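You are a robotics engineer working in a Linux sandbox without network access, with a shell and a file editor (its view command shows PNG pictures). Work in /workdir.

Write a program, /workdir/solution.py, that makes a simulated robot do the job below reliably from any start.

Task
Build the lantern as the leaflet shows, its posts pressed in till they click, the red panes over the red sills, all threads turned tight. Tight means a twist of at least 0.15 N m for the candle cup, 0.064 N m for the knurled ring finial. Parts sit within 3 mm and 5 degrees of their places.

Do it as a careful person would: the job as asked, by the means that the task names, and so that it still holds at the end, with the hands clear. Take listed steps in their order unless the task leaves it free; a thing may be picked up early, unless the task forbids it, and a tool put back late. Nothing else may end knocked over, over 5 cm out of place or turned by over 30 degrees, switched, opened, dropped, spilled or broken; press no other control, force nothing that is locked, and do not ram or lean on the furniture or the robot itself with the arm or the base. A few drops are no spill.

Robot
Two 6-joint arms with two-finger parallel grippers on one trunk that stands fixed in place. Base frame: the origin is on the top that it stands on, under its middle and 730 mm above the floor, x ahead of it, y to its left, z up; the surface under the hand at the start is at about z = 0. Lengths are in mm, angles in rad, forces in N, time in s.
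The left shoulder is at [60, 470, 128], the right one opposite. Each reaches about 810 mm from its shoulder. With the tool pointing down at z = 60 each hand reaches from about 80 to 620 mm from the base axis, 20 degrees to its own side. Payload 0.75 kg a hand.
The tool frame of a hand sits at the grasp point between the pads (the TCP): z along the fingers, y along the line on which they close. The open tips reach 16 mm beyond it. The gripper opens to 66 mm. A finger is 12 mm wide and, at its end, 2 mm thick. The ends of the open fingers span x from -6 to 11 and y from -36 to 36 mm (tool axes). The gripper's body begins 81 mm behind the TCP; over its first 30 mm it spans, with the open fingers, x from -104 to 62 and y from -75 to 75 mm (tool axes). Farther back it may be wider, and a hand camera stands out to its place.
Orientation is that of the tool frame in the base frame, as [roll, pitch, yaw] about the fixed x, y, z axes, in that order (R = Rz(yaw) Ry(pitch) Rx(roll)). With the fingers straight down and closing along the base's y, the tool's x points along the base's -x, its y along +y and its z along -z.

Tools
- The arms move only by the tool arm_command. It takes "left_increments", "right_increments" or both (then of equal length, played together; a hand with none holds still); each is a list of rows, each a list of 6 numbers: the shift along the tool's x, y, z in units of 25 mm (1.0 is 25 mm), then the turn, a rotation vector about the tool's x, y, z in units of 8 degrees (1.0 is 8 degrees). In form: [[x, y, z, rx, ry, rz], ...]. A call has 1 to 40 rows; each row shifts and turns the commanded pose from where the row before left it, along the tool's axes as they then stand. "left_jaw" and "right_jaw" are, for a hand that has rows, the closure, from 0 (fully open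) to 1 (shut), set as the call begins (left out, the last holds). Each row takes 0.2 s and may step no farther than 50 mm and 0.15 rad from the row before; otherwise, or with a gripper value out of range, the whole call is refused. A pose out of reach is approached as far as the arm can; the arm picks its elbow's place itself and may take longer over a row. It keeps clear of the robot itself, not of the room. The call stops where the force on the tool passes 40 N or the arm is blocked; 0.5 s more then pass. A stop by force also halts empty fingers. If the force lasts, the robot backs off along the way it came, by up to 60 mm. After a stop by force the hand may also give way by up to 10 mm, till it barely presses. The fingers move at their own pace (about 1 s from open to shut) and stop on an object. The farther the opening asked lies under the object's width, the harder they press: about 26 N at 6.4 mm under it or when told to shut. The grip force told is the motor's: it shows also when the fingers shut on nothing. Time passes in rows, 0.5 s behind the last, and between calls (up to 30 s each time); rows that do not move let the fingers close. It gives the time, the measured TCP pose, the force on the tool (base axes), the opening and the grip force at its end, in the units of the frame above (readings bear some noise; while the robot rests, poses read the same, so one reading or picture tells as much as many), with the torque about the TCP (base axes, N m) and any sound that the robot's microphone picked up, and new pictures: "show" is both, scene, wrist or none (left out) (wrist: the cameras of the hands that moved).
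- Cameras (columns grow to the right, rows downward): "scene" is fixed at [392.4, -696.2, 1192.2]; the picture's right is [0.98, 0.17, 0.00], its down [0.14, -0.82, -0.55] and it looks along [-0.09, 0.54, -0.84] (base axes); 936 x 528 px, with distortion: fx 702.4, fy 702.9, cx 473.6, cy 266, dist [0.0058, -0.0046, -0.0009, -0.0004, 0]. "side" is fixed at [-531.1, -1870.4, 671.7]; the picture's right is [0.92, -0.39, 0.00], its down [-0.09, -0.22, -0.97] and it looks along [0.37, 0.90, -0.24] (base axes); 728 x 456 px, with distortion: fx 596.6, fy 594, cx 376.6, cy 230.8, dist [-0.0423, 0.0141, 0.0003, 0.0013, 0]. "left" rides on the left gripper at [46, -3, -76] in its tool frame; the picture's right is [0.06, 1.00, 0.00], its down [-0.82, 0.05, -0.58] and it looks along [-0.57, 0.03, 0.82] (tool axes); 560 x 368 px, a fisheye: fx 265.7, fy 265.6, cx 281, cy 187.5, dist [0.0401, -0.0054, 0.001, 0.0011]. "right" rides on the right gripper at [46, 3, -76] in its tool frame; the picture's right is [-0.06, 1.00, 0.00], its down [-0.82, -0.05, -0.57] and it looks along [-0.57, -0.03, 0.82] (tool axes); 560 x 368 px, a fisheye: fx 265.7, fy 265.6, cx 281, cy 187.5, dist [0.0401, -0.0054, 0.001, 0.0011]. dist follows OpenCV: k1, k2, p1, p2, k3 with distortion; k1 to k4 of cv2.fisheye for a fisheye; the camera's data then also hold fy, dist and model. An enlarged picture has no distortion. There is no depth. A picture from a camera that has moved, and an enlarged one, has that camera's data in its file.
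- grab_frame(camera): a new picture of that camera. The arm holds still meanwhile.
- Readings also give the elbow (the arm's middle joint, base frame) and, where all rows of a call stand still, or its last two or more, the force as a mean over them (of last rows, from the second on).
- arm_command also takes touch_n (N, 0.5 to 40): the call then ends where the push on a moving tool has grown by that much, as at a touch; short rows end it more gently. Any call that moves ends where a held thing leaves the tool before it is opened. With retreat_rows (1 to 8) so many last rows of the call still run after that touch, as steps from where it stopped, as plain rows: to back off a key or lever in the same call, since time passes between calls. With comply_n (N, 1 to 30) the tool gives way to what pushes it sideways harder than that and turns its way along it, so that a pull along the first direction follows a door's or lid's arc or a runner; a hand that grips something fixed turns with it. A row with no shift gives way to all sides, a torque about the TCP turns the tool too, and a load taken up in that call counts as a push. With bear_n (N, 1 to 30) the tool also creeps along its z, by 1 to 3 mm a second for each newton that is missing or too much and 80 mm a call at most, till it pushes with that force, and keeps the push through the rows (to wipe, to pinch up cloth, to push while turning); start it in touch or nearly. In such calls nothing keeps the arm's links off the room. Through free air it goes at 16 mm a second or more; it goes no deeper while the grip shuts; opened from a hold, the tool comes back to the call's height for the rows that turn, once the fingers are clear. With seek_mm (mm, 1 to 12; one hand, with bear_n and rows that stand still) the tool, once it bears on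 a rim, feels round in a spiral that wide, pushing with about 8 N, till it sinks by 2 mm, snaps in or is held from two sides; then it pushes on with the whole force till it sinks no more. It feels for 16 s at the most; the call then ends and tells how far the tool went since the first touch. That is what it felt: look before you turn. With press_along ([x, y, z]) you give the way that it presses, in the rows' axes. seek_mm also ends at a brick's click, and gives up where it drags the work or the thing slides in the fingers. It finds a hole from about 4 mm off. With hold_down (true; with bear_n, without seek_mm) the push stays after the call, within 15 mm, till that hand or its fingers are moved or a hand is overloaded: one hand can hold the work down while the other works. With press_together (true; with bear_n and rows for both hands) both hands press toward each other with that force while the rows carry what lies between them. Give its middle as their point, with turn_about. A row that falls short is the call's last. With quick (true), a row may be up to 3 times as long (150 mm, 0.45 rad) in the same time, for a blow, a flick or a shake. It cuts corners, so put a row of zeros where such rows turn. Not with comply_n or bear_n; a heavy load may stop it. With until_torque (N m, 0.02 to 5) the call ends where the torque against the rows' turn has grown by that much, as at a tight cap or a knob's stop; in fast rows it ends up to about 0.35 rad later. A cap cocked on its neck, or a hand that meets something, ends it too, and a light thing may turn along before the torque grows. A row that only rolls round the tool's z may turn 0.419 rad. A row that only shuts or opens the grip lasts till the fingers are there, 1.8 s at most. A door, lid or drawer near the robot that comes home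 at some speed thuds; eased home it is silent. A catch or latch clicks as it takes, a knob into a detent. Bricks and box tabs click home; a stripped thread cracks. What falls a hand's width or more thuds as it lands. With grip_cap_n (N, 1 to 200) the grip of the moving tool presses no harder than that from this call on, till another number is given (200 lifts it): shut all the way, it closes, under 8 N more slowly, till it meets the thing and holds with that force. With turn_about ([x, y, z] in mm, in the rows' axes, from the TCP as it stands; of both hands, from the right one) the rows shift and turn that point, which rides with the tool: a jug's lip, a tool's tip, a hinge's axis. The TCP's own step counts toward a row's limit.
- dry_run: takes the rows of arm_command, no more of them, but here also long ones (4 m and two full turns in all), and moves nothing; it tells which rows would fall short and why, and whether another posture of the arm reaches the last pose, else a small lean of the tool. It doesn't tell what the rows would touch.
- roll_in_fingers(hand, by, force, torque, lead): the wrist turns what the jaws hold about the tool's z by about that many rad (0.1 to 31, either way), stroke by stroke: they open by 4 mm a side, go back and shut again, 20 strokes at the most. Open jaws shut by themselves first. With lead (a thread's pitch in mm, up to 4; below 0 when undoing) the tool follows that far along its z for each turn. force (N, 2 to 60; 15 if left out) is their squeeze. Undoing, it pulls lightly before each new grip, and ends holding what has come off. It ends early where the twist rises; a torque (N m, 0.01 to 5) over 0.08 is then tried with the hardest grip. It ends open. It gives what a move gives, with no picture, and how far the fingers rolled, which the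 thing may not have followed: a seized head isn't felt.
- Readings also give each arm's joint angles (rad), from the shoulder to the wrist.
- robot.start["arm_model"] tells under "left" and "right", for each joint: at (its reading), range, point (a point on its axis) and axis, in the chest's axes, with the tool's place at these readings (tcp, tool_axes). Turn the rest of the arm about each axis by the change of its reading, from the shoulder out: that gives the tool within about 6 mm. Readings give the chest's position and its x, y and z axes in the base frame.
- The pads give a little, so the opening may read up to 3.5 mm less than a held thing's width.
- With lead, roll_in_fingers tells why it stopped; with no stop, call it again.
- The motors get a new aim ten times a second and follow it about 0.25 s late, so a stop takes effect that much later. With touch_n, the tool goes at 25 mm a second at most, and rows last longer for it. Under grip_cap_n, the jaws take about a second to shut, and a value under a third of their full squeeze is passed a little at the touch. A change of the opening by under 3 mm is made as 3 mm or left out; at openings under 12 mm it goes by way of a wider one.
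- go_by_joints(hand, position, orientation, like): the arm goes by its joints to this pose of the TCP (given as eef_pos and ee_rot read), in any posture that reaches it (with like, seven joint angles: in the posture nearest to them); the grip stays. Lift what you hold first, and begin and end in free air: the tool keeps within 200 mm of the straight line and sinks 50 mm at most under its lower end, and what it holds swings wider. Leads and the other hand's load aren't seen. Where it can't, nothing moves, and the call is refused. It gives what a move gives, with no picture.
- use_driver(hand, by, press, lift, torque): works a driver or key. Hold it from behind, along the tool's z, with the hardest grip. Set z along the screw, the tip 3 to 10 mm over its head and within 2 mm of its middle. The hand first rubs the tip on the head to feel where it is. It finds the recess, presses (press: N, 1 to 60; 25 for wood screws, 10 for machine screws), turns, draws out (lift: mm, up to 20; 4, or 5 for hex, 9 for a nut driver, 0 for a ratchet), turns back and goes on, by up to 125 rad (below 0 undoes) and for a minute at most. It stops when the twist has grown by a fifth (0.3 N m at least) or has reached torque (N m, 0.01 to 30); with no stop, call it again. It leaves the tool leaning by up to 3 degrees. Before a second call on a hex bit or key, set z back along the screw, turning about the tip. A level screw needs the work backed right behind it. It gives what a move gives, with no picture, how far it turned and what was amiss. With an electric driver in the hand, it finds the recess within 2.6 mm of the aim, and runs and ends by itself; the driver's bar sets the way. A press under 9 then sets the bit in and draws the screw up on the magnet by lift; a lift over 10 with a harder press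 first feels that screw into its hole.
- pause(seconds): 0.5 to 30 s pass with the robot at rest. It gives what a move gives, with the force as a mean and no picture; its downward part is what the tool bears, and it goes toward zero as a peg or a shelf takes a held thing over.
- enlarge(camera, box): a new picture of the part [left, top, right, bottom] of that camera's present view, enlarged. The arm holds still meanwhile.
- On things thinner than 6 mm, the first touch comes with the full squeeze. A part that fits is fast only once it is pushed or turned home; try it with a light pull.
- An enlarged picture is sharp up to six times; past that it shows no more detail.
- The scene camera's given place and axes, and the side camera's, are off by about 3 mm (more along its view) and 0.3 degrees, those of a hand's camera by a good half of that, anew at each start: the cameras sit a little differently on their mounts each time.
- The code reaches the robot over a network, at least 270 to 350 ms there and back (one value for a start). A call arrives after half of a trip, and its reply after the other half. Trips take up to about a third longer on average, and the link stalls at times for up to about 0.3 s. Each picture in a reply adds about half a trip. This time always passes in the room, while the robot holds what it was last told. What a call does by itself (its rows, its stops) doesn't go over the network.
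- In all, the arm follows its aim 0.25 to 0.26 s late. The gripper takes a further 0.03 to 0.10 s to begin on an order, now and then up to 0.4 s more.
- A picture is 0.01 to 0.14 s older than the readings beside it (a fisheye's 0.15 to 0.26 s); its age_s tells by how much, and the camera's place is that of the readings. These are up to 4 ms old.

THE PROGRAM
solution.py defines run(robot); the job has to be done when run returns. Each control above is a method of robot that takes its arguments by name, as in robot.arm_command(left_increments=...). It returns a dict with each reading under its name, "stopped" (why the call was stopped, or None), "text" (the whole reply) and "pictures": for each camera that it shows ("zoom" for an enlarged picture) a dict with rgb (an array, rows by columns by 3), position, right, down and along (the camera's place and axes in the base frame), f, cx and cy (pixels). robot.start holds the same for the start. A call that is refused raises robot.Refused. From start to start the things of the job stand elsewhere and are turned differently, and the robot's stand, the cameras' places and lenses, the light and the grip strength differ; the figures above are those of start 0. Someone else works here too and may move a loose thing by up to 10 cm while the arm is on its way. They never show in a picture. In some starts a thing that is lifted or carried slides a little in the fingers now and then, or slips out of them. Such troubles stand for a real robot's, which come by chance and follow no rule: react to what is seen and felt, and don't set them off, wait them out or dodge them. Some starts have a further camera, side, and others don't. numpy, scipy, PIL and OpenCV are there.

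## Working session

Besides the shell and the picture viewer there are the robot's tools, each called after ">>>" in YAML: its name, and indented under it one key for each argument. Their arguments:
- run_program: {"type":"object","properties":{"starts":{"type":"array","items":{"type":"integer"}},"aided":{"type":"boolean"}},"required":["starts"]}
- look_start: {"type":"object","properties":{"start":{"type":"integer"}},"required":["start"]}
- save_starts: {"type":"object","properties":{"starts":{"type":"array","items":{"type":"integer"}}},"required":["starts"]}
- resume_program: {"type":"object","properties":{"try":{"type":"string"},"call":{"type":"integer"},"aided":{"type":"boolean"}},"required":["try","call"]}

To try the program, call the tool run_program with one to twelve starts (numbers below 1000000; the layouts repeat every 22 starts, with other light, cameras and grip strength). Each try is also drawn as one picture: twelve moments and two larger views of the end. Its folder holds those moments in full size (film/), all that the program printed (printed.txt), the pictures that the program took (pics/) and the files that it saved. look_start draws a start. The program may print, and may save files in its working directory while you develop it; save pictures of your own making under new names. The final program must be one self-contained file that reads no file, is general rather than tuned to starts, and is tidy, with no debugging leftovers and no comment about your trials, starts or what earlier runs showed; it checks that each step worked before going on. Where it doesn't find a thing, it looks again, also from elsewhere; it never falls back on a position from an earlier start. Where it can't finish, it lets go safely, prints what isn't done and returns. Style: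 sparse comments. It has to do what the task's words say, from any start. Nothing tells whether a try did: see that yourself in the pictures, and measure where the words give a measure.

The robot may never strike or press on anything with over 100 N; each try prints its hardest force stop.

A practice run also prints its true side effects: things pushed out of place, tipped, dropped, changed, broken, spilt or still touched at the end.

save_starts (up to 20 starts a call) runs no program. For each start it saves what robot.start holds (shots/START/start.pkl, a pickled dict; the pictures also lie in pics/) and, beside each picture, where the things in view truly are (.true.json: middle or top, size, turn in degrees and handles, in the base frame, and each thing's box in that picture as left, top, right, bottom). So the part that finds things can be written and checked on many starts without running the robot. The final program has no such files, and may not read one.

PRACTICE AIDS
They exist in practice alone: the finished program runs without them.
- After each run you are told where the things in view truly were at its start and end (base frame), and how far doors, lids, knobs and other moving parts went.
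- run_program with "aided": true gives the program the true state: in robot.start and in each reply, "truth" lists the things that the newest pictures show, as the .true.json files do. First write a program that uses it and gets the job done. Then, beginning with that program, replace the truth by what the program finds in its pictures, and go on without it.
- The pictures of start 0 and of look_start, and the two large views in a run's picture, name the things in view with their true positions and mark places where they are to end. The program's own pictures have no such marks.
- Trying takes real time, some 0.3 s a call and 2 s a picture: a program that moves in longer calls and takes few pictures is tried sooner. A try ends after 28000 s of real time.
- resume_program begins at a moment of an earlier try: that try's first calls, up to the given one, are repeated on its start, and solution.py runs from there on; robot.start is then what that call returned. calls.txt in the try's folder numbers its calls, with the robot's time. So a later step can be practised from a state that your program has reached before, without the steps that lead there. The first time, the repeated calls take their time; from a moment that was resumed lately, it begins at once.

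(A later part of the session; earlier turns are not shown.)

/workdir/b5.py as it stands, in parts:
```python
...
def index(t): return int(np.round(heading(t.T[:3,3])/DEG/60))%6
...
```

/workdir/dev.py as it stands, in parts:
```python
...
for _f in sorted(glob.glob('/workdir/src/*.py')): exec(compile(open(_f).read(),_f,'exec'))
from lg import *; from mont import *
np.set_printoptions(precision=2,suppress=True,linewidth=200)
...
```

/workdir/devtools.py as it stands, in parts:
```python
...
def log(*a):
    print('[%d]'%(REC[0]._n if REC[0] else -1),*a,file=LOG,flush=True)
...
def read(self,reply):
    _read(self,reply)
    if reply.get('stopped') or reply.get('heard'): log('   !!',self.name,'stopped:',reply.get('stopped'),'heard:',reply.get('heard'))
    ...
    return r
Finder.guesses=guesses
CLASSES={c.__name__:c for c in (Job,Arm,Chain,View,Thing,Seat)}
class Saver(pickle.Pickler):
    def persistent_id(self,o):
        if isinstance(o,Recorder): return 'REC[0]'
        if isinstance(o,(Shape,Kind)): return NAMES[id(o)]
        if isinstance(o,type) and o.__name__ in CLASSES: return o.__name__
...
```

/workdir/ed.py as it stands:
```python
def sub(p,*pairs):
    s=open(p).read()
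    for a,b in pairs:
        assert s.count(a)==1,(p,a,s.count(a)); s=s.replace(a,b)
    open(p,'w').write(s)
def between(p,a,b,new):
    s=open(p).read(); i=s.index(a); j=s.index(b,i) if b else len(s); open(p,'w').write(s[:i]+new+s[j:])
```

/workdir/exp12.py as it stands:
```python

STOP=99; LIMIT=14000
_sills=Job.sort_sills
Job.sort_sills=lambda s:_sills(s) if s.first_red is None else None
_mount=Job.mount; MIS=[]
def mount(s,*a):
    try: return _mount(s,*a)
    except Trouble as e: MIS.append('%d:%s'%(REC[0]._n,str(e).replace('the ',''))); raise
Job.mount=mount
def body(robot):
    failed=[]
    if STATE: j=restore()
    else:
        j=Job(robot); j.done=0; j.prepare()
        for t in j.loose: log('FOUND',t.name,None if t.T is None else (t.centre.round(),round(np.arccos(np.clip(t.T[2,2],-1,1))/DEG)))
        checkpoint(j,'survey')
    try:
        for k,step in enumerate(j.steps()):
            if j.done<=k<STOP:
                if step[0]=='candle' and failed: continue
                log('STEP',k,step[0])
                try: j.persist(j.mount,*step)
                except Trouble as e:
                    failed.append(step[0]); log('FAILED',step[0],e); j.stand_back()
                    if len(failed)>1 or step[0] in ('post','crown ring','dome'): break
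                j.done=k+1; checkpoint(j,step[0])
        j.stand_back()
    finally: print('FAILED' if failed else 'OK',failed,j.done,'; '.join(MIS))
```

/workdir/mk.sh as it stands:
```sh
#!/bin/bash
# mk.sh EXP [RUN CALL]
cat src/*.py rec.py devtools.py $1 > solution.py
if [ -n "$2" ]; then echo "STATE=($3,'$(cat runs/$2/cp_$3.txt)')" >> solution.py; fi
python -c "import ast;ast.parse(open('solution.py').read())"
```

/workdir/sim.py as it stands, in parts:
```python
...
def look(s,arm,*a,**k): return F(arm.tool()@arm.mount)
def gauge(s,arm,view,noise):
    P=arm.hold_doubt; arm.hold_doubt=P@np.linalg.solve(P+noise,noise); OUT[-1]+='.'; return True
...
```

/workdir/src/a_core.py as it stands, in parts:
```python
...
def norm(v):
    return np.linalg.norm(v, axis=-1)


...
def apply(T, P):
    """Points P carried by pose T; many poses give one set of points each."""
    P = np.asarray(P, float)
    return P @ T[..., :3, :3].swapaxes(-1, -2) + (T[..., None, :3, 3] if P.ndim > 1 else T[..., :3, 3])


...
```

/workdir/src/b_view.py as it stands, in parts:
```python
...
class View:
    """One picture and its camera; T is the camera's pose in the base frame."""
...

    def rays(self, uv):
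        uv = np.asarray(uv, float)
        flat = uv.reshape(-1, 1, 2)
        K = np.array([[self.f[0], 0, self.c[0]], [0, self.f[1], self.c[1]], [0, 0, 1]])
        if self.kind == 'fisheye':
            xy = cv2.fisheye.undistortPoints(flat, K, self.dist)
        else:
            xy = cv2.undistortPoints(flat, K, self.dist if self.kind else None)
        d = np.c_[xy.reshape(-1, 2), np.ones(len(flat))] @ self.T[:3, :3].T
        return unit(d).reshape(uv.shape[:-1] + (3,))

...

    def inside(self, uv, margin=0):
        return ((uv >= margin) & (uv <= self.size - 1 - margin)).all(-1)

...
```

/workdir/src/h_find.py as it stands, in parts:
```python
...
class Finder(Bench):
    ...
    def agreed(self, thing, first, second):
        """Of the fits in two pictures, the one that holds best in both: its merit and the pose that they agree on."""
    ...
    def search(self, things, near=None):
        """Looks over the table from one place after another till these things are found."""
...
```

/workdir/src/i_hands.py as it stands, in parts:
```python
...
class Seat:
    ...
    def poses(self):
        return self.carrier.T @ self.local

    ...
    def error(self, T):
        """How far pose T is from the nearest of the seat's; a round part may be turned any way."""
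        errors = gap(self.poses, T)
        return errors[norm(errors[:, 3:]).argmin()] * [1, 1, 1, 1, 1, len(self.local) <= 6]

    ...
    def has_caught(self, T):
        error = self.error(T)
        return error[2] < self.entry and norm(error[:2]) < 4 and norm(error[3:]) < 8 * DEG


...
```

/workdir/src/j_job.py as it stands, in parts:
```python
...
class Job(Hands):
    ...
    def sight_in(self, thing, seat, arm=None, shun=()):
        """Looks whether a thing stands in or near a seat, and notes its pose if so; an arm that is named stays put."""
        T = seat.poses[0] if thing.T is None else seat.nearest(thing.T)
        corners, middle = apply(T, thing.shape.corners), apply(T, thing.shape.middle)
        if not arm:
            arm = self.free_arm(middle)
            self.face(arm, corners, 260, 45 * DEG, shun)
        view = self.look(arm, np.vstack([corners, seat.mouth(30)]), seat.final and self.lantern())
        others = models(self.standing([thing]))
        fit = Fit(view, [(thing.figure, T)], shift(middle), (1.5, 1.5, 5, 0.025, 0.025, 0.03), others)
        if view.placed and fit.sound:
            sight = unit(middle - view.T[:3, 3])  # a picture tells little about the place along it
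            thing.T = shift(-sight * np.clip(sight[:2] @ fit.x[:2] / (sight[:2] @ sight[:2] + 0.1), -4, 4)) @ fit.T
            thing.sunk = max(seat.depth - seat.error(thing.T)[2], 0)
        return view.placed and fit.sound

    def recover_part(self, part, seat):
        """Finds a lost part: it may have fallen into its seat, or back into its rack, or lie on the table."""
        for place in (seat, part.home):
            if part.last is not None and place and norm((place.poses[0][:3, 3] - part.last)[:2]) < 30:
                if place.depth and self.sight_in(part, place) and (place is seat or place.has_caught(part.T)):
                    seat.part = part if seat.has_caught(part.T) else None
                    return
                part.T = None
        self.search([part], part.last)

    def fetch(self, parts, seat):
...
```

```bash
cd /workdir && python - <<'E'
import re,glob,numpy as np,collections
D=collections.defaultdict(list)
for f in glob.glob('runs/020*/log.txt')+glob.glob('runs/025*/log.txt'):
    L=open(f).read().split('\n')
    for i,l in enumerate(L):
        m=re.search(r'fit (\w+) score ([\d.]+)/([\d.]+)',l)
        if m and 'SEEN' in L[i+1]: D['watch '+m[1]].append((float(m[2]),float(m[3])))
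        if m and '=sight_in' in L[i+1] and any('recover_part' in k for k in L[i-7:i]): print(f[5:16],l[:60].strip(),L[i+1].split('=sight_in')[1])
        m=re.search(r'look \w+ +(zoom)? +([\d.]+)/([\d.]+)',l)
        if m: D['look %s'%m[1]].append((float(m[2]),float(m[3])))
for k,v in D.items():
    v=np.array(v); print(k,len(v),np.percentile(v[:,0],[1,10,50]).round(2),np.percentile(v[:,1],[1,10,50]).round(2),((v[:,0]>.75)&(v[:,1]<.3)).mean().round(3))
E
```

```text
020_start60 [750]     fit KNURL score 0.81/0.71 n 122 x [ 0.3 -0.4  3.8  finial True [-0.1 -0.1  4.3 -0.   0.5 -0. ]
020_start61 [625]     fit PANE score 0.81/0.52 n 227 x [ 1.  -0.7 -0.8 -  red pane True [ 0.3 -1.4 -0.6 -0.6  0.6 -0.1]
025_start8/ [216]     fit POST score 0.27/0.25 n 554 x [-0.1  0.1  5.3  post False False
025_start8/ [340]     fit POST score 0.23/0.21 n 682 x [ 0.3  0.3  3.7  post False False
025_start8/ [437]     fit POST score 0.23/0.21 n 671 x [ 0.4  0.4  2.  post False False
025_start9/ [105]     fit POST score 0.23/0.14 n 512 x [-1.1  0.7 -3.4 -  post False False
025_start9/ [238]     fit POST score 0.26/0.15 n 699 x [ 0.1  0.8  3.6  post False False
025_start9/ [360]     fit POST score 0.15/0.13 n 666 x [-0.3 -0.  -1.5  post False False
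025_start9/ [460]     fit POST score 0.21/0.17 n 655 x [-1.   0.9  2.8  post False False
025_start9/ [552]     fit POST score 0.24/0.21 n 681 x [ 0.4  0.  -1.5  post False False
025_start9/ [710]     fit POST score 0.17/0.16 n 674 x [-0.5 -0.5  1.8 -  post False False
025_start2/ [90]     fit POST score 0.28/0.24 n 552 x [ 0.3 -0.5  1.1 -0  post False False
025_start2/ [184]     fit POST score 0.31/0.22 n 597 x [2.2 0.5 4.7 0.9  post False False
025_start5/ [95]     fit POST score 0.34/0.25 n 537 x [ 0.5 -0.5  2.5 -1  post False False
025_start5/ [219]     fit POST score 0.22/0.10 n 566 x [ 0.  -0.3  4.2  post False False
025_start6/ [99]     fit POST score 0.22/0.19 n 611 x [ 0.2 -0.4  0.9  0  post False False
025_start6/ [213]     fit POST score 0.16/0.14 n 670 x [-0.7  1.   3.5 -  post False False
025_start6/ [341]     fit POST score 0.15/0.13 n 653 x [-0.5  0.7  2.7  post False False
025_start6/ [435]     fit POST score 0.14/0.10 n 658 x [-0.4  0.1  0.3  post False False
025_start6/ [519]     fit POST score 0.91/0.89 n 660 x [-0.8 -0.1 -0.4 -  post True [-0.4  0.1  0.1 -0.1 -0.   0.4]
025_start6/ [540]     fit POST score 0.16/0.15 n 662 x [-0.1  0.6  3.2  post False False
025_start6/ [616]     fit POST score 0.15/0.12 n 665 x [ 0.  -0.2  1.6 -  post False False
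025_start6/ [703]     fit POST score 0.13/0.10 n 647 x [ 0.1  0.5  0.4  post False False
025_start6/ [791]     fit POST score 0.14/0.10 n 651 x [-0.  -0.5  0.4 -  post False False
025_start11 [104]     fit POST score 0.29/0.11 n 535 x [ 5.  -3.4 -2.  -  post False False
025_start11 [200]     fit POST score 0.94/0.87 n 616 x [-0.5  0.7 -0.4 -  post True [-0.7 -0.2 -0.6 -0.7  0.1  1.1]
025_start0/ [89]     fit POST score 0.28/0.25 n 481 x [-2.4  0.3 -2.8 -0  post False False
025_start3/ [98]     fit POST score 0.89/0.85 n 609 x [ 0.1  0.3 -0.2  0  post True [ 0.1  0.5 -0.   0.2 -0.1 -0.2]
025_start3/ [190]     fit POST score 0.89/0.86 n 553 x [ 0.6  0.  -0.6 -  post True [ 0.8 -0.1 -0.5 -0.2 -0.2  2.7]
025_start4/ [89]     fit POST score 0.36/0.24 n 482 x [ 2.3  0.4 -3.9 -0  post False False
025_start4/ [179]     fit POST score 0.22/0.20 n 560 x [-0.4  0.7 -3.4 -  post False False
025_start4/ [396]     fit PANE score 0.61/0.32 n 180 x [-0.6 -0.4 -7.2  red pane True [-2.1  0.8 -7.7  0.9  1.9 -1.6]
025_start4/ [629]     fit PANE score 0.21/0.06 n 191 x [-1.3  0.5 -4.8  brass pane False False
025_start4/ [699]     fit PANE score 0.15/0.05 n 219 x [ 0.7 -0.3  4.6  red pane False False
look None 3283 [0.59 0.66 0.76] [0.   0.51 0.66] 0.023
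look zoom 1461 [0.71 0.77 0.83] [0.53 0.65 0.75] 0.001
watch CUP 63 [0.85 0.89 0.92] [0.64 0.72 0.82] 0.0
watch CANDLE 44 [0.74 0.79 0.86] [0.3  0.61 0.72] 0.023
watch POST 470 [0.66 0.81 0.9 ] [0.16 0.6  0.71] 0.017
watch PANE 413 [0.68 0.74 0.88] [0.   0.26 0.54] 0.102
watch RING 38 [0.84 0.87 0.92] [0.69 0.78 0.86] 0.0
watch DOME 42 [0.69 0.72 0.78] [0.54 0.57 0.66] 0.0
watch FINIAL 40 [0.63 0.68 0.74] [0.33 0.44 0.56] 0.0
```

```bash
cd /workdir && export OMP_NUM_THREADS=1 OPENBLAS_NUM_THREADS=1; python - <<'E'
from ed import *
sub('src/j_job.py',
('"""Looks whether a thing stands in or near a seat, and notes its pose if so; an arm that is named stays put."""','"""How clearly a thing is seen in or near a seat, if at all; its pose is noted. An arm that is named stays put."""'),
('''            thing.sunk = max(seat.depth - seat.error(thing.T)[2], 0)
        return view.placed and fit.sound
''','''            thing.sunk = max(seat.depth - seat.error(thing.T)[2], 0)
            return fit.merit
        return 0.0
'''),
('''        for place in (seat, part.home):
            if part.last is not None and place and norm((place.poses[0][:3, 3] - part.last)[:2]) < 30:
                if place.depth and self.sight_in(part, place) and (place is seat or place.has_caught(part.T)):
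                    seat.part = part if seat.has_caught(part.T) else None
                    return
                part.T = None
        self.search([part], part.last)
''','''        def under(place):
            return part.last is not None and place and norm((place.poses[0][:3, 3] - part.last)[:2]) < 30

        if under(seat) and self.sight_in(part, seat):
            seat.part = part if seat.has_caught(part.T) else None
        elif not (under(part.home) and part.home.depth and self.sight_in(part, part.home) > 0.5 and part.home.has_caught(part.T)):
            part.T = None
            self.search([part], part.last)
'''))
sub('src/b_view.py',)
s=open('src/b_view.py').read(); i=s.index('    def rays'); j=s.index('    def inside'); extra=s[i:j]; open('src/b_view.py','w').write(s[:i]+s[j:])
import textwrap
d=open('dev.py').read(); d=d.replace('from lg import *',textwrap.dedent(extra)+'View.rays,View.on_plane=rays,on_plane\nfrom lg import *',1); open('dev.py','w').write(d)
sub('devtools.py',("Finder.guesses=guesses\n","Finder.guesses=guesses\n_ag=Finder.agreed\ndef agreed(self,thing,*a):\n    QUIET.append(1); r=_ag(self,thing,*a); QUIET.pop(); log('  =agreed',thing.name,'%.2f'%r[0],apply(r[1],thing.shape.middle).round()); return r\nFinder.agreed=agreed\n"))
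E
grep -n "rays\|on_plane" src/*.py; (python sim.py 0 1 2 3 4 5 > o1.txt 2>&1 & python sim.py 10 11 12 13 14 15 > o2.txt 2>&1; wait); cat o1.txt o2.txt | cut -c1-330
```

```text
src/a_core.py:93:    return np.stack(np.broadcast_arrays(r * np.cos(a), r * np.sin(a), z), -1).astype(float)
Traceback (most recent call last):
  File "/workdir/sim.py", line 49, in <module>
    for step in j.steps(): OUT.append('|'); j.mount(*step)
                                            ~~~~~~~^^^^^^^
  File "/workdir/src/j_job.py", line 328, in mount
    watcher = finish(self.put_in([t for t in self.things if t.name == name and not t.placed], seat), seat)
                     ~~~~~~~~~~~^^^^^^^^^^^^^^^^^^^^^^^^^^^^^^^^^^^^^^^^^^^^^^^^^^^^^^^^^^^^^^^^^^^
  File "/workdir/src/j_job.py", line 319, in put_in
    self.insert(arm, seat)
    ~~~~~~~~~~~^^^^^^^^^^^
  File "/workdir/src/i_hands.py", line 237, in insert
    self.line_up(arm, seat, polar(min(0.4 * attempt, 1.2), 2.4 * attempt, seat.depth))
    ~~~~~~~~~~~~^^^^^^^^^^^^^^^^^^^^^^^^^^^^^^^^^^^^^^^^^^^^^^^^^^^^^^^^^^^^^^^^^^^^^^
  File "/workdir/src/i_hands.py", line 200, in line_up
    T, before, lax = self.watch(arm, seat), arm.q, max(attempt / 3, 1)
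                     ~~~~~~~~~~^^^^^^^^^^^
  File "/workdir/src/i_hands.py", line 181, in watch
    if view.placed and self.gauge(arm, view, carry([0.25, 0.25, 4, skew, skew, 0.002], sight, T), 3 + attempt):
                       ~~~~~~~~~~^^^^^^^^^^^^^^^^^^^^^^^^^^^^^^^^^^^^^^^^^^^^^^^^^^^^^^^^^^^^^^^^^^^^^^^^^^^^^
TypeError: gauge() takes 4 positional arguments but 5 were given
Traceback (most recent call last):
  File "/workdir/sim.py", line 49, in <module>
    for step in j.steps(): OUT.append('|'); j.mount(*step)
                                            ~~~~~~~^^^^^^^
  File "/workdir/src/j_job.py", line 328, in mount
    watcher = finish(self.put_in([t for t in self.things if t.name == name and not t.placed], seat), seat)
                     ~~~~~~~~~~~^^^^^^^^^^^^^^^^^^^^^^^^^^^^^^^^^^^^^^^^^^^^^^^^^^^^^^^^^^^^^^^^^^^
  File "/workdir/src/j_job.py", line 319, in put_in
    self.insert(arm, seat)
    ~~~~~~~~~~~^^^^^^^^^^^
  File "/workdir/src/i_hands.py", line 237, in insert
    self.line_up(arm, seat, polar(min(0.4 * attempt, 1.2), 2.4 * attempt, seat.depth))
    ~~~~~~~~~~~~^^^^^^^^^^^^^^^^^^^^^^^^^^^^^^^^^^^^^^^^^^^^^^^^^^^^^^^^^^^^^^^^^^^^^^
  File "/workdir/src/i_hands.py", line 200, in line_up
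    T, before, lax = self.watch(arm, seat), arm.q, max(attempt / 3, 1)
                     ~~~~~~~~~~^^^^^^^^^^^
  File "/workdir/src/i_hands.py", line 181, in watch
    if view.placed and self.gauge(arm, view, carry([0.25, 0.25, 4, skew, skew, 0.002], sight, T), 3 + attempt):
                       ~~~~~~~~~~^^^^^^^^^^^^^^^^^^^^^^^^^^^^^^^^^^^^^^^^^^^^^^^^^^^^^^^^^^^^^^^^^^^^^^^^^^^^^
TypeError: gauge() takes 4 positional arguments but 5 were given
```

```bash
cd /workdir && export OMP_NUM_THREADS=1 OPENBLAS_NUM_THREADS=1; sed -i 's/def gauge(s,arm,view,noise):/def gauge(s,arm,view,noise,*a):/' sim.py; (python sim.py 0 1 2 > o1.txt 2>&1 & python sim.py 10 11 12 > o2.txt 2>&1; wait); cat o1.txt o2.txt | cut -c1-330; ./mk.sh exp12.py; python - <<'E'
tried=[52,55,58,59,60,61,63,64,67,69,72,73]
print(sorted(t%22 for t in tried))
print([(s,s%22) for s in range(74,100) if s%22 not in [t%22 for t in tried]])
E
```

```text
 0 2s|l20....... (l0/4.8)|r30...|l20...|l20...|l20...|l20...|l20...|l20...|l30..... v0|l50.... v6|l30.... v0|l60.... v11|r40.... v0|r60.... v11|l0...|l20...|r70....... (l0/4.8) (l0 [ 0.3 -0.4 -1.9]) 31s
 1 4s|l10....... (l0/4.8)|r70...|l30...|l30...|l20...|l20...|l20...|l20...|l50.... v6|r20e.... v27|r30.... v0|r40...... v0|r30.... v0|r50.... v6|l0...|l30...|l90....... (l40/2.2) (l20 [ 0.3 -0.4 -2.2]) 32s
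 2 4s|l0....... (l0/4.8)|r70...|l20...|l20...|l20...|l20...|l20...|l20...|l40.... v0|l50.... v11|r30.... v0|r60.... v11|r40.... v0|r50.... v6|l0...|l20...|l80........ (l30/2.6) (l10 [ 0.3 -0.4 -2. ]) 32s
10 5s|l10....... (l0/4.8)|r30...|l20...|l20...|l20...|l20...|l20...|l20...|l30...... v0|l50.... v6|l40.... v0|r60.... v11|r40.... v0|r60.... v11|l0...|l20...|l90........ (l20/2.8) (l10 [ 0.3 -0.4 -2. ]) 32s
11 l100 @[134. 106.  14.  -0.] l30 @[120. -90.   0.   1.] l30 @[120.  -0.  -0.   1.] 60s|l40....... (l0/4.8)|r50...|r20...|l20...|l20...|l20...|l20...|l30...|l40.... v0|r40.... v0|r20.... v0|r40.... v0|r20.... v0|r40.... v0|l0...|l20...|l70........ (l30/2.6) (l10 [ 0.2 -0.4 -2.1]) 102s
12 5s|l10....... (l0/4.8)|r10...|l20...|l20...|l20...|l20...|l20...|l20...|l30.... v0|l50.... v6|r30.... v0|r50.... v6|r30.... v0|r40.... v0|l0...|l20...|l90........ (l20/2.8) (l10 [ 0.3 -0.4 -2. ]) 40s
[1, 3, 6, 7, 8, 11, 14, 15, 16, 17, 19, 20]
[(75, 9), (76, 10), (78, 12), (79, 13), (84, 18), (87, 21), (88, 0), (90, 2), (92, 4), (93, 5), (97, 9), (98, 10)]
```

>>> run_program:
  starts: [75,76,78,79,80,82,84,87,88,90,92,93]

```text
start 75: the program ran to its end; ended at 2015 s after 856 calls; force stops 0; side effects: none; picture: runs/026_start75/film.png
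truly, at the start (base frame, mm): red glass pane middle [294.0, -136.0, 60.0], turned -87.0 degrees; brass flower panel middle [298.0, -225.0, 60.0], turned -87.0 degrees; red glass pane middle [369.0, -132.0, 60.0], turned -87.0 degrees; brass flower panel middle [373.0, -222.0, 60.0], turned -87.0 degrees; red glass pane middle [443.0, -128.0, 60.0], turned -87.0 degrees; brass flower panel middle [448.0, -218.0, 60.0], turned -87.0 degrees; pillar candle middle [244.0, -224.0, 33.0], turned -90.0 degrees; crown ring middle [445.0, 250.0, 15.0], turned -87.0 degrees; lantern dome middle [482.0, 469.0, 54.0], turned -38.0 degrees; fluted post middle [252.0, 228.0, 73.0], turned -87.0 degrees; fluted post middle [250.0, 288.0, 73.0], turned -87.0 degrees; fluted post middle [247.0, 348.0, 73.0], turned -87.0 degrees; fluted post middle [317.0, 231.0, 73.0], turned -87.0 degrees; fluted post middle [315.0, 291.0, 73.0], turned -87.0 degrees; fluted post middle [312.0, 351.0, 73.0], turned -87.0 degrees; candle cup middle [98.0, 316.0, 15.0], turned 128.0 degrees
truly, at the end (base frame, mm): red glass pane middle [402.0, 121.0, 85.0], turned -28.0 degrees; brass flower panel middle [346.0, 17.0, 85.0], turned -28.0 degrees; red glass pane middle [405.0, 19.0, 85.0], turned -148.0 degrees; brass flower panel middle [343.0, 120.0, 85.0], turned -148.0 degrees; brass flower panel middle [433.0, 71.0, 85.0], turned -88.0 degrees; pillar candle middle [374.0, 68.0, 56.0], turned -44.0 degrees; crown ring middle [374.0, 69.0, 141.0], turned -89.0 degrees; lantern dome middle [374.0, 69.0, 185.0], turned -91.0 degrees; fluted post middle [372.0, 137.0, 82.0], turned -28.0 degrees; fluted post middle [314.0, 101.0, 82.0], turned 33.0 degrees; fluted post middle [316.0,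 33.0, 82.0], turned -28.0 degrees; fluted post middle [434.0, 37.0, 82.0], turned -147.0 degrees; fluted post middle [432.0, 105.0, 82.0], turned -28.0 degrees; fluted post middle [376.0, 1.0, 82.0], turned -90.0 degrees; candle cup middle [374.0, 69.0, 34.0], turned -137.0 degrees; knurled ring finial middle [374.0, 69.0, 245.0], turned 94.0 degrees
OK [] 17 774:fingers missed finial

start 76: the program ran to its end; ended at 3252 s after 1052 calls; force stops 0; side effects: none; picture: runs/026_start76/film.png
truly, at the start (base frame, mm): red glass pane middle [278.0, -115.0, 60.0], turned -89.0 degrees; brass flower panel middle [281.0, -205.0, 60.0], turned -89.0 degrees; red glass pane middle [353.0, -113.0, 60.0], turned -89.0 degrees; brass flower panel middle [356.0, -203.0, 60.0], turned -89.0 degrees; red glass pane middle [428.0, -111.0, 60.0], turned -89.0 degrees; brass flower panel middle [431.0, -201.0, 60.0], turned -89.0 degrees; pillar candle middle [266.0, -320.0, 33.0], turned 81.0 degrees; crown ring middle [439.0, 267.0, 15.0], turned -89.0 degrees; lantern dome middle [461.0, 520.0, 54.0], turned 7.0 degrees; fluted post middle [246.0, 250.0, 73.0], turned -89.0 degrees; fluted post middle [245.0, 310.0, 73.0], turned -89.0 degrees; fluted post middle [244.0, 370.0, 73.0], turned -89.0 degrees; fluted post middle [311.0, 251.0, 73.0], turned -89.0 degrees; fluted post middle [310.0, 311.0, 73.0], turned -89.0 degrees; fluted post middle [309.0, 371.0, 73.0], turned -89.0 degrees; candle cup middle [228.0, 446.0, 25.0], turned -9.0 degrees
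truly, at the end (base frame, mm): red glass pane middle [395.0, 140.0, 85.0], turned -28.0 degrees; brass flower panel middle [339.0, 36.0, 85.0], turned -28.0 degrees; red glass pane middle [307.0, 86.0, 85.0], turned -88.0 degrees; brass flower panel middle [426.0, 91.0, 85.0], turned -88.0 degrees; red glass pane middle [398.0, 38.0, 85.0], turned -148.0 degrees; brass flower panel middle [430.0, -202.0, 60.0], turned -89.0 degrees; pillar candle middle [366.0, 89.0, 56.0], turned 144.0 degrees; crown ring middle [366.0, 88.0, 141.0], turned 31.0 degrees; lantern dome middle [366.0, 88.0, 185.0], turned -91.0 degrees; fluted post middle [306.0, 120.0, 82.0], turned -28.0 degrees; fluted post middle [364.0, 156.0, 82.0], turned -28.0 degrees; fluted post middle [426.0, 56.0, 82.0], turned -89.0 degrees; fluted post middle [424.0, 124.0, 82.0], turned -87.0 degrees; fluted post middle [309.0, 52.0, 82.0], turned -88.0 degrees; fluted post middle [369.0, 20.0, 82.0], turned -90.0 degrees; candle cup middle [366.0, 88.0, 34.0], turned 15.0 degrees
FAILED ['brass pane'] 17 57:candle cup is not where it was; 518:brass pane is not where it was; 699:fingers missed brass pane; 787:brass pane is nowhere to be seen; 829:no way to grip brass pane; 830:no way to grip brass pane; 831:no way to grip brass pane; 832:no way to grip brass pane; 833:no way to grip brass pane

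start 78: the program ran to its end; ended at 2073 s after 873 calls; force stops 0; side effects: none; picture: runs/026_start78/film.png
truly, at the start (base frame, mm): red glass pane middle [222.0, -141.0, 60.0], turned -92.0 degrees; brass flower panel middle [220.0, -231.0, 60.0], turned -92.0 degrees; red glass pane middle [297.0, -143.0, 60.0], turned -92.0 degrees; brass flower panel middle [294.0, -233.0, 60.0], turned -92.0 degrees; red glass pane middle [372.0, -145.0, 60.0], turned -92.0 degrees; brass flower panel middle [369.0, -235.0, 60.0], turned -92.0 degrees; pillar candle middle [148.0, -300.0, 33.0], turned -132.0 degrees; crown ring middle [403.0, 232.0, 15.0], turned -92.0 degrees; lantern dome middle [419.0, 481.0, 54.0], turned -47.0 degrees; fluted post middle [209.0, 225.0, 73.0], turned -92.0 degrees; fluted post middle [211.0, 285.0, 73.0], turned -92.0 degrees; fluted post middle [213.0, 345.0, 73.0], turned -92.0 degrees; fluted post middle [274.0, 223.0, 73.0], turned -92.0 degrees; fluted post middle [276.0, 283.0, 73.0], turned -92.0 degrees; fluted post middle [278.0, 343.0, 73.0], turned -92.0 degrees; candle cup middle [262.0, 456.0, 25.0], turned 18.0 degrees
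truly, at the end (base frame, mm): red glass pane middle [352.0, 106.0, 85.0], turned -33.0 degrees; brass flower panel middle [379.0, 54.0, 85.0], turned -93.0 degrees; red glass pane middle [262.0, 60.0, 85.0], turned -93.0 degrees; brass flower panel middle [294.0, 109.0, 85.0], turned -153.0 degrees; red glass pane middle [348.0, 4.0, 85.0], turned -153.0 degrees; brass flower panel middle [288.0, 7.0, 85.0], turned -33.0 degrees; pillar candle middle [320.0, 57.0, 56.0], turned -32.0 degrees; crown ring middle [320.0, 57.0, 141.0], turned -93.0 degrees; lantern dome middle [320.0, 57.0, 185.0], turned -96.0 degrees; fluted post middle [323.0, 124.0, 82.0], turned -33.0 degrees; fluted post middle [263.0, 93.0, 82.0], turned 27.0 degrees; fluted post middle [260.0, 25.0, 82.0], turned -33.0 degrees; fluted post middle [317.0, -11.0, 82.0], turned -152.0 degrees; fluted post middle [380.0, 88.0, 82.0], turned -31.0 degrees; fluted post middle [377.0, 20.0, 82.0], turned -92.0 degrees; candle cup middle [320.0, 57.0, 34.0], turned -8.0 degrees
OK [] 17 667:finial is not where it was

start 79: the program ran to its end; ended at 2104 s after 892 calls; force stops 0; side effects: none; picture: runs/026_start79/film.png
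truly, at the start (base frame, mm): red glass pane middle [254.0, -123.0, 60.0], turned -92.0 degrees; brass flower panel middle [251.0, -213.0, 60.0], turned -92.0 degrees; red glass pane middle [329.0, -126.0, 60.0], turned -92.0 degrees; brass flower panel middle [326.0, -216.0, 60.0], turned -92.0 degrees; red glass pane middle [404.0, -128.0, 60.0], turned -92.0 degrees; brass flower panel middle [401.0, -218.0, 60.0], turned -92.0 degrees; pillar candle middle [201.0, -219.0, 33.0], turned 31.0 degrees; crown ring middle [436.0, 249.0, 15.0], turned -92.0 degrees; lantern dome middle [486.0, 440.0, 57.0], turned 62.0 degrees; fluted post middle [243.0, 242.0, 73.0], turned -92.0 degrees; fluted post middle [245.0, 302.0, 73.0], turned -92.0 degrees; fluted post middle [247.0, 362.0, 73.0], turned -92.0 degrees; fluted post middle [308.0, 240.0, 73.0], turned -92.0 degrees; fluted post middle [310.0, 300.0, 73.0], turned -92.0 degrees; fluted post middle [312.0, 360.0, 73.0], turned -92.0 degrees; candle cup middle [268.0, 501.0, 15.0], turned -112.0 degrees
truly, at the end (base frame, mm): red glass pane middle [381.0, 127.0, 85.0], turned -32.0 degrees; brass flower panel middle [318.0, 28.0, 85.0], turned -32.0 degrees; red glass pane middle [377.0, 26.0, 85.0], turned -153.0 degrees; brass flower panel middle [408.0, 76.0, 85.0], turned -92.0 degrees; pillar candle middle [350.0, 77.0, 56.0], turned 79.0 degrees; crown ring middle [349.0, 77.0, 141.0], turned -92.0 degrees; lantern dome middle [349.0, 77.0, 185.0], turned 25.0 degrees; fluted post middle [292.0, 114.0, 82.0], turned -32.0 degrees; fluted post middle [353.0, 145.0, 82.0], turned -32.0 degrees; fluted post middle [407.0, 41.0, 82.0], turned -92.0 degrees; fluted post middle [290.0, 46.0, 82.0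], turned -153.0 degrees; fluted post middle [410.0, 109.0, 82.0], turned -152.0 degrees; fluted post middle [347.0, 10.0, 82.0], turned -92.0 degrees; candle cup middle [350.0, 78.0, 34.0], turned -168.0 degrees; knurled ring finial middle [349.0, 77.0, 245.0], turned 94.0 degrees; flannel middle [376.0, -551.0, 20.0], its own corners [[246.0, -502.0, 1.0], [292.0, -562.0, 1.0], [432.0, -644.0, 1.0], [442.0, -438.0, 1.0]], 29% lying open
OK [] 17

start 80: the program ran to its end; ended at 2540 s after 1046 calls; force stops 0; side effects: none; picture: runs/026_start80/film.png
truly, at the start (base frame, mm): red glass pane middle [251.0, -194.0, 60.0], turned -93.0 degrees; brass flower panel middle [247.0, -283.0, 60.0], turned -93.0 degrees; red glass pane middle [326.0, -197.0, 60.0], turned -93.0 degrees; brass flower panel middle [322.0, -287.0, 60.0], turned -93.0 degrees; red glass pane middle [401.0, -200.0, 60.0], turned -93.0 degrees; brass flower panel middle [397.0, -290.0, 60.0], turned -93.0 degrees; pillar candle middle [177.0, -339.0, 33.0], turned -163.0 degrees; crown ring middle [438.0, 176.0, 15.0], turned -93.0 degrees; lantern dome middle [480.0, 387.0, 57.0], turned 107.0 degrees; fluted post middle [244.0, 172.0, 73.0], turned -93.0 degrees; fluted post middle [247.0, 232.0, 73.0], turned -93.0 degrees; fluted post middle [250.0, 292.0, 73.0], turned -93.0 degrees; fluted post middle [309.0, 169.0, 73.0], turned -93.0 degrees; fluted post middle [312.0, 229.0, 73.0], turned -93.0 degrees; fluted post middle [315.0, 289.0, 73.0], turned -93.0 degrees; candle cup middle [186.0, 306.0, 15.0], turned -167.0 degrees
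truly, at the end (base frame, mm): red glass pane middle [387.0, 56.0, 85.0], turned -35.0 degrees; brass flower panel middle [320.0, -41.0, 85.0], turned 145.0 degrees; red glass pane middle [380.0, -46.0, 85.0], turned -155.0 degrees; brass flower panel middle [413.0, 2.0, 85.0], turned -95.0 degrees; red glass pane middle [296.0, 13.0, 85.0], turned -95.0 degrees; brass flower panel middle [329.0, 60.0, 85.0], turned -154.0 degrees; pillar candle middle [355.0, 7.0, 56.0], turned -135.0 degrees; crown ring middle [354.0, 7.0, 141.0], turned 25.0 degrees; lantern dome middle [354.0, 7.0, 185.0], turned 82.0 degrees; fluted post middle [410.0, -32.0, 82.0], turned 145.0 degrees; fluted post middle [360.0, 75.0, 82.0], turned 146.0 degrees; fluted post middle [298.0, 46.0, 82.0], turned 25.0 degrees; fluted post middle [348.0, -60.0, 82.0], turned 145.0 degrees; fluted post middle [416.0, 36.0, 82.0], turned -34.0 degrees; fluted post middle [293.0, -22.0, 82.0], turned -34.0 degrees; candle cup middle [354.0, 7.0, 34.0], turned 80.0 degrees
OK [] 17 491:left arm was stopped in row 7 (left hand): held thing left tool; commanded pose is now measured one

start 82: the program ran to its end; ended at 2144 s after 918 calls; force stops 0; side effects: none; picture: runs/026_start82/film.png
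truly, at the start (base frame, mm): red glass pane middle [253.0, -121.0, 60.0], turned -89.0 degrees; brass flower panel middle [255.0, -211.0, 60.0], turned -89.0 degrees; red glass pane middle [328.0, -119.0, 60.0], turned -89.0 degrees; brass flower panel middle [330.0, -209.0, 60.0], turned -89.0 degrees; red glass pane middle [403.0, -117.0, 60.0], turned -89.0 degrees; brass flower panel middle [405.0, -207.0, 60.0], turned -89.0 degrees; pillar candle middle [216.0, -209.0, 33.0], turned 146.0 degrees; crown ring middle [413.0, 261.0, 15.0], turned -89.0 degrees; lantern dome middle [458.0, 509.0, 53.0], turned -52.0 degrees; fluted post middle [220.0, 244.0, 73.0], turned -89.0 degrees; fluted post middle [219.0, 304.0, 73.0], turned -89.0 degrees; fluted post middle [217.0, 364.0, 73.0], turned -89.0 degrees; fluted post middle [285.0, 245.0, 73.0], turned -89.0 degrees; fluted post middle [284.0, 305.0, 73.0], turned -89.0 degrees; fluted post middle [282.0, 365.0, 73.0], turned -89.0 degrees; candle cup middle [220.0, 471.0, 25.0], turned 39.0 degrees
truly, at the end (base frame, mm): red glass pane middle [368.0, 134.0, 85.0], turned -28.0 degrees; brass flower panel middle [312.0, 30.0, 85.0], turned -29.0 degrees; red glass pane middle [280.0, 80.0, 85.0], turned -89.0 degrees; red glass pane middle [369.0, 32.0, 85.0], turned -149.0 degrees; brass flower panel middle [398.0, 84.0, 85.0], turned -88.0 degrees; pillar candle middle [339.0, 81.0, 56.0], turned 180.0 degrees; crown ring middle [339.0, 82.0, 141.0], turned -89.0 degrees; lantern dome middle [339.0, 82.0, 185.0], turned -151.0 degrees; fluted post middle [279.0, 114.0, 82.0], turned -29.0 degrees; fluted post middle [337.0, 150.0, 82.0], turned -29.0 degrees; fluted post middle [281.0, 46.0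, 82.0], turned -28.0 degrees; fluted post middle [399.0, 49.0, 82.0], turned -88.0 degrees; fluted post middle [341.0, 14.0, 82.0], turned -88.0 degrees; candle cup middle [339.0, 82.0, 34.0], turned -5.0 degrees; knurled ring finial middle [339.0, 82.0, 245.0], turned 118.0 degrees; flannel middle [400.0, -541.0, 20.0], its own corners [[267.0, -499.0, 1.0], [317.0, -557.0, 1.0], [462.0, -630.0, 1.0], [459.0, -424.0, 1.0]], 29% lying open
OK [] 17

start 84: the program ran to its end; ended at 2046 s after 842 calls; force stops 0; side effects: none; picture: runs/026_start84/film.png
truly, at the start (base frame, mm): red glass pane middle [235.0, -162.0, 60.0], turned -98.0 degrees; brass flower panel middle [222.0, -251.0, 60.0], turned -98.0 degrees; red glass pane middle [309.0, -173.0, 60.0], turned -98.0 degrees; brass flower panel middle [297.0, -262.0, 60.0], turned -98.0 degrees; red glass pane middle [384.0, -184.0, 60.0], turned -98.0 degrees; brass flower panel middle [371.0, -273.0, 60.0], turned -98.0 degrees; pillar candle middle [148.0, -358.0, 33.0], turned -75.0 degrees; crown ring middle [457.0, 188.0, 15.0], turned -98.0 degrees; lantern dome middle [468.0, 411.0, 57.0], turned 149.0 degrees; fluted post middle [264.0, 202.0, 73.0], turned -98.0 degrees; fluted post middle [273.0, 262.0, 73.0], turned -98.0 degrees; fluted post middle [281.0, 321.0, 73.0], turned -98.0 degrees; fluted post middle [328.0, 193.0, 73.0], turned -98.0 degrees; fluted post middle [337.0, 252.0, 73.0], turned -98.0 degrees; fluted post middle [346.0, 312.0, 73.0], turned -98.0 degrees; candle cup middle [164.0, 226.0, 15.0], turned 169.0 degrees
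truly, at the end (base frame, mm): red glass pane middle [392.0, 68.0, 85.0], turned -40.0 degrees; brass flower panel middle [412.0, 13.0, 85.0], turned -100.0 degrees; red glass pane middle [296.0, 33.0, 85.0], turned -100.0 degrees; brass flower panel middle [333.0, 78.0, 85.0], turned -159.0 degrees; red glass pane middle [375.0, -32.0, 85.0], turned -160.0 degrees; brass flower panel middle [316.0, -22.0, 85.0], turned -40.0 degrees; pillar candle middle [355.0, 22.0, 56.0], turned 52.0 degrees; crown ring middle [354.0, 22.0, 141.0], turned -41.0 degrees; lantern dome middle [354.0, 22.0, 185.0], turned 77.0 degrees; fluted post middle [302.0, 66.0, 82.0], turned -100.0 degrees; fluted post middle [418.0, 46.0, 82.0], turned -101.0 degrees; fluted post middle [406.0, -21.0, 82.0], turned -100.0 degrees; fluted post middle [366.0, 90.0, 82.0], turned -162.0 degrees; fluted post middle [290.0, -1.0, 82.0], turned -98.0 degrees; fluted post middle [343.0, -44.0, 82.0], turned -100.0 degrees; candle cup middle [354.0, 23.0, 34.0], turned -179.0 degrees
OK [] 17

start 87: the program ran to its end; ended at 2098 s after 891 calls; force stops 0; side effects: none; picture: runs/026_start87/film.png
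truly, at the start (base frame, mm): red glass pane middle [258.0, -156.0, 60.0], turned -98.0 degrees; brass flower panel middle [246.0, -245.0, 60.0], turned -98.0 degrees; red glass pane middle [333.0, -166.0, 60.0], turned -98.0 degrees; brass flower panel middle [321.0, -255.0, 60.0], turned -98.0 degrees; red glass pane middle [407.0, -176.0, 60.0], turned -98.0 degrees; brass flower panel middle [395.0, -265.0, 60.0], turned -98.0 degrees; pillar candle middle [197.0, -266.0, 33.0], turned 3.0 degrees; crown ring middle [477.0, 196.0, 15.0], turned -98.0 degrees; lantern dome middle [525.0, 436.0, 54.0], turned -59.0 degrees; fluted post middle [284.0, 209.0, 73.0], turned -98.0 degrees; fluted post middle [292.0, 268.0, 73.0], turned -98.0 degrees; fluted post middle [300.0, 328.0, 73.0], turned -98.0 degrees; fluted post middle [348.0, 200.0, 73.0], turned -98.0 degrees; fluted post middle [356.0, 259.0, 73.0], turned -98.0 degrees; fluted post middle [365.0, 319.0, 73.0], turned -98.0 degrees; candle cup middle [195.0, 350.0, 15.0], turned -40.0 degrees
truly, at the end (base frame, mm): red glass pane middle [409.0, 80.0, 85.0], turned -38.0 degrees; brass flower panel middle [430.0, 26.0, 85.0], turned -98.0 degrees; red glass pane middle [314.0, 42.0, 85.0], turned -98.0 degrees; brass flower panel middle [350.0, 89.0, 85.0], turned -158.0 degrees; red glass pane middle [394.0, -20.0, 85.0], turned -158.0 degrees; brass flower panel middle [336.0, -12.0, 85.0], turned -38.0 degrees; crown ring middle [372.0, 34.0, 141.0], turned -39.0 degrees; lantern dome middle [372.0, 34.0, 185.0], turned -101.0 degrees; fluted post middle [382.0, 102.0, 82.0], turned -98.0 degrees; fluted post middle [436.0, 60.0, 82.0], turned -97.0 degrees; fluted post middle [426.0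, -8.0, 82.0], turned -98.0 degrees; fluted post middle [319.0, 76.0, 82.0], turned -98.0 degrees; fluted post middle [309.0, 9.0, 82.0], turned -98.0 degrees; fluted post middle [363.0, -33.0, 82.0], turned -98.0 degrees; candle cup middle [372.0, 34.0, 34.0], turned -13.0 degrees; knurled ring finial middle [372.0, 34.0, 245.0], turned -119.0 degrees
OK [] 17

start 88: the program ran to its end; ended at 2224 s after 910 calls; force stops 0; side effects: none; picture: runs/026_start88/film.png
truly, at the start (base frame, mm): red glass pane middle [281.0, -101.0, 60.0], turned -87.0 degrees; brass flower panel middle [286.0, -191.0, 60.0], turned -87.0 degrees; red glass pane middle [356.0, -97.0, 60.0], turned -87.0 degrees; brass flower panel middle [361.0, -187.0, 60.0], turned -87.0 degrees; red glass pane middle [430.0, -92.0, 60.0], turned -87.0 degrees; brass flower panel middle [436.0, -182.0, 60.0], turned -87.0 degrees; pillar candle middle [239.0, -332.0, 23.0], turned -111.0 degrees; crown ring middle [427.0, 286.0, 15.0], turned -87.0 degrees; lantern dome middle [380.0, 527.0, 55.0], turned -167.0 degrees; fluted post middle [235.0, 262.0, 73.0], turned -87.0 degrees; fluted post middle [232.0, 322.0, 73.0], turned -87.0 degrees; fluted post middle [228.0, 381.0, 73.0], turned -87.0 degrees; fluted post middle [300.0, 266.0, 73.0], turned -87.0 degrees; fluted post middle [297.0, 326.0, 73.0], turned -87.0 degrees; fluted post middle [293.0, 385.0, 73.0], turned -87.0 degrees; candle cup middle [90.0, 333.0, 15.0], turned 16.0 degrees
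truly, at the end (base frame, mm): red glass pane middle [383.0, 159.0, 85.0], turned -28.0 degrees; brass flower panel middle [327.0, 55.0, 85.0], turned -28.0 degrees; red glass pane middle [296.0, 104.0, 85.0], turned -88.0 degrees; brass flower panel middle [414.0, 109.0, 85.0], turned -88.0 degrees; red glass pane middle [386.0, 57.0, 85.0], turned -147.0 degrees; brass flower panel middle [324.0, 157.0, 85.0], turned -148.0 degrees; pillar candle middle [354.0, 107.0, 56.0], turned -152.0 degrees; crown ring middle [355.0, 107.0, 141.0], turned -88.0 degrees; lantern dome middle [355.0, 107.0, 185.0], turned 89.0 degrees; fluted post middle [295.0, 139.0, 82.0], turned -28.0 degrees; fluted post middle [352.0, 175.0, 82.0], turned -26.0 degrees; fluted post middle [415.0, 75.0, 82.0], turned -88.0 degrees; fluted post middle [412.0, 143.0, 82.0], turned -88.0 degrees; fluted post middle [297.0, 71.0, 82.0], turned -87.0 degrees; fluted post middle [358.0, 39.0, 82.0], turned -87.0 degrees; candle cup middle [355.0, 107.0, 34.0], turned -39.0 degrees
OK [] 17 659:crown ring is not where it was

start 90: the program ran to its end; ended at 2234 s after 937 calls; force stops 0; side effects: none; picture: runs/026_start90/film.png
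truly, at the start (base frame, mm): red glass pane middle [270.0, -135.0, 60.0], turned -92.0 degrees; brass flower panel middle [266.0, -225.0, 60.0], turned -92.0 degrees; red glass pane middle [345.0, -138.0, 60.0], turned -92.0 degrees; brass flower panel middle [341.0, -228.0, 60.0], turned -92.0 degrees; red glass pane middle [420.0, -141.0, 60.0], turned -92.0 degrees; brass flower panel middle [416.0, -231.0, 60.0], turned -92.0 degrees; pillar candle middle [135.0, -329.0, 18.0], turned 90.0 degrees; crown ring middle [454.0, 236.0, 15.0], turned -92.0 degrees; lantern dome middle [458.0, 479.0, 55.0], turned -13.0 degrees; fluted post middle [261.0, 231.0, 73.0], turned -92.0 degrees; fluted post middle [264.0, 291.0, 73.0], turned -92.0 degrees; fluted post middle [266.0, 351.0, 73.0], turned -92.0 degrees; fluted post middle [326.0, 228.0, 73.0], turned -92.0 degrees; fluted post middle [328.0, 288.0, 73.0], turned -92.0 degrees; fluted post middle [331.0, 348.0, 73.0], turned -92.0 degrees; candle cup middle [216.0, 492.0, 15.0], turned 153.0 degrees
truly, at the end (base frame, mm): red glass pane middle [400.0, 110.0, 85.0], turned -33.0 degrees; brass flower panel middle [337.0, 11.0, 85.0], turned -32.0 degrees; red glass pane middle [395.0, 9.0, 85.0], turned -153.0 degrees; brass flower panel middle [427.0, 58.0, 85.0], turned -93.0 degrees; red glass pane middle [310.0, 65.0, 85.0], turned -93.0 degrees; brass flower panel middle [341.0, 114.0, 85.0], turned -153.0 degrees; pillar candle middle [369.0, 62.0, 56.0], turned -118.0 degrees; crown ring middle [368.0, 61.0, 141.0], turned -94.0 degrees; lantern dome middle [368.0, 61.0, 185.0], turned -96.0 degrees; fluted post middle [311.0, 98.0, 82.0], turned -33.0 degrees; fluted post middle [371.0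, 129.0, 82.0], turned -31.0 degrees; fluted post middle [425.0, 25.0, 82.0], turned -91.0 degrees; fluted post middle [429.0, 92.0, 82.0], turned -93.0 degrees; fluted post middle [308.0, 30.0, 82.0], turned -153.0 degrees; fluted post middle [365.0, -6.0, 82.0], turned -92.0 degrees; candle cup middle [368.0, 61.0, 34.0], turned 95.0 degrees
OK [] 17

start 92: the program ran to its end; ended at 2006 s after 871 calls; force stops 0; side effects: none; picture: runs/026_start92/film.png
truly, at the start (base frame, mm): red glass pane middle [250.0, -147.0, 60.0], turned -96.0 degrees; brass flower panel middle [241.0, -236.0, 60.0], turned -96.0 degrees; red glass pane middle [324.0, -154.0, 60.0], turned -96.0 degrees; brass flower panel middle [315.0, -244.0, 60.0], turned -96.0 degrees; red glass pane middle [399.0, -162.0, 60.0], turned -96.0 degrees; brass flower panel middle [390.0, -251.0, 60.0], turned -96.0 degrees; pillar candle middle [111.0, -265.0, 18.0], turned 77.0 degrees; crown ring middle [456.0, 212.0, 15.0], turned -96.0 degrees; lantern dome middle [550.0, 384.0, 57.0], turned 179.0 degrees; fluted post middle [263.0, 219.0, 73.0], turned -96.0 degrees; fluted post middle [269.0, 278.0, 73.0], turned -96.0 degrees; fluted post middle [274.0, 338.0, 73.0], turned -96.0 degrees; fluted post middle [327.0, 212.0, 73.0], turned -96.0 degrees; fluted post middle [333.0, 272.0, 73.0], turned -96.0 degrees; fluted post middle [339.0, 332.0, 73.0], turned -96.0 degrees; candle cup middle [343.0, 455.0, 25.0], turned 95.0 degrees
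truly, at the end (base frame, mm): brass flower panel middle [322.0, -2.0, 85.0], turned -37.0 degrees; red glass pane middle [381.0, -9.0, 85.0], turned -157.0 degrees; brass flower panel middle [416.0, 38.0, 85.0], turned -97.0 degrees; red glass pane middle [299.0, 53.0, 85.0], turned -97.0 degrees; brass flower panel middle [334.0, 100.0, 85.0], turned -157.0 degrees; pillar candle middle [358.0, 46.0, 56.0], turned -39.0 degrees; crown ring middle [358.0, 46.0, 141.0], turned 143.0 degrees; lantern dome middle [358.0, 46.0, 185.0], turned 140.0 degrees; fluted post middle [366.0, 113.0, 82.0], turned -157.0 degrees; fluted post middle [303.0, 86.0, 82.0], turned -36.0 degrees; fluted post middle [412.0, 5.0, 82.0], turned -97.0 degrees; fluted post middle [295.0, 19.0, 82.0], turned -157.0 degrees; fluted post middle [420.0, 72.0, 82.0], turned -157.0 degrees; fluted post middle [350.0, -22.0, 82.0], turned -96.0 degrees; knurled ring finial middle [358.0, 46.0, 245.0], turned -129.0 degrees; flannel middle [344.0, -582.0, 20.0], its own corners [[217.0, -525.0, 1.0], [260.0, -588.0, 1.0], [394.0, -678.0, 1.0], [417.0, -473.0, 1.0]], 29% lying open
OK [] 17

start 93: the program ran to its end; ended at 2113 s after 913 calls; force stops 0; side effects: none; picture: runs/026_start93/film.png
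truly, at the start (base frame, mm): red glass pane middle [287.0, -147.0, 60.0], turned -92.0 degrees; brass flower panel middle [283.0, -237.0, 60.0], turned -92.0 degrees; red glass pane middle [362.0, -149.0, 60.0], turned -92.0 degrees; brass flower panel middle [358.0, -239.0, 60.0], turned -92.0 degrees; red glass pane middle [437.0, -152.0, 60.0], turned -92.0 degrees; brass flower panel middle [433.0, -242.0, 60.0], turned -92.0 degrees; pillar candle middle [237.0, -250.0, 33.0], turned 3.0 degrees; crown ring middle [470.0, 225.0, 15.0], turned -92.0 degrees; lantern dome middle [383.0, 468.0, 55.0], turned -125.0 degrees; fluted post middle [277.0, 219.0, 73.0], turned -92.0 degrees; fluted post middle [279.0, 279.0, 73.0], turned -92.0 degrees; fluted post middle [282.0, 339.0, 73.0], turned -92.0 degrees; fluted post middle [342.0, 217.0, 73.0], turned -92.0 degrees; fluted post middle [344.0, 277.0, 73.0], turned -92.0 degrees; fluted post middle [347.0, 336.0, 73.0], turned -92.0 degrees; candle cup middle [180.0, 295.0, 15.0], turned 4.0 degrees
truly, at the end (base frame, mm): red glass pane middle [421.0, 99.0, 85.0], turned -34.0 degrees; brass flower panel middle [354.0, 1.0, 85.0], turned -34.0 degrees; red glass pane middle [413.0, -4.0, 85.0], turned -154.0 degrees; brass flower panel middle [446.0, 46.0, 85.0], turned -95.0 degrees; red glass pane middle [329.0, 53.0, 85.0], turned -94.0 degrees; brass flower panel middle [361.0, 102.0, 85.0], turned -154.0 degrees; pillar candle middle [387.0, 50.0, 56.0], turned 61.0 degrees; crown ring middle [387.0, 50.0, 141.0], turned -35.0 degrees; lantern dome middle [387.0, 50.0, 185.0], turned 143.0 degrees; fluted post middle [392.0, 118.0, 82.0], turned -152.0 degrees; fluted post middle [331.0, 88.0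, 82.0], turned -36.0 degrees; fluted post middle [444.0, 12.0, 82.0], turned -94.0 degrees; fluted post middle [326.0, 20.0, 82.0], turned -154.0 degrees; fluted post middle [448.0, 80.0, 82.0], turned -154.0 degrees; fluted post middle [382.0, -18.0, 82.0], turned -94.0 degrees; candle cup middle [387.0, 50.0, 34.0], turned 107.0 degrees
OK [] 17
```

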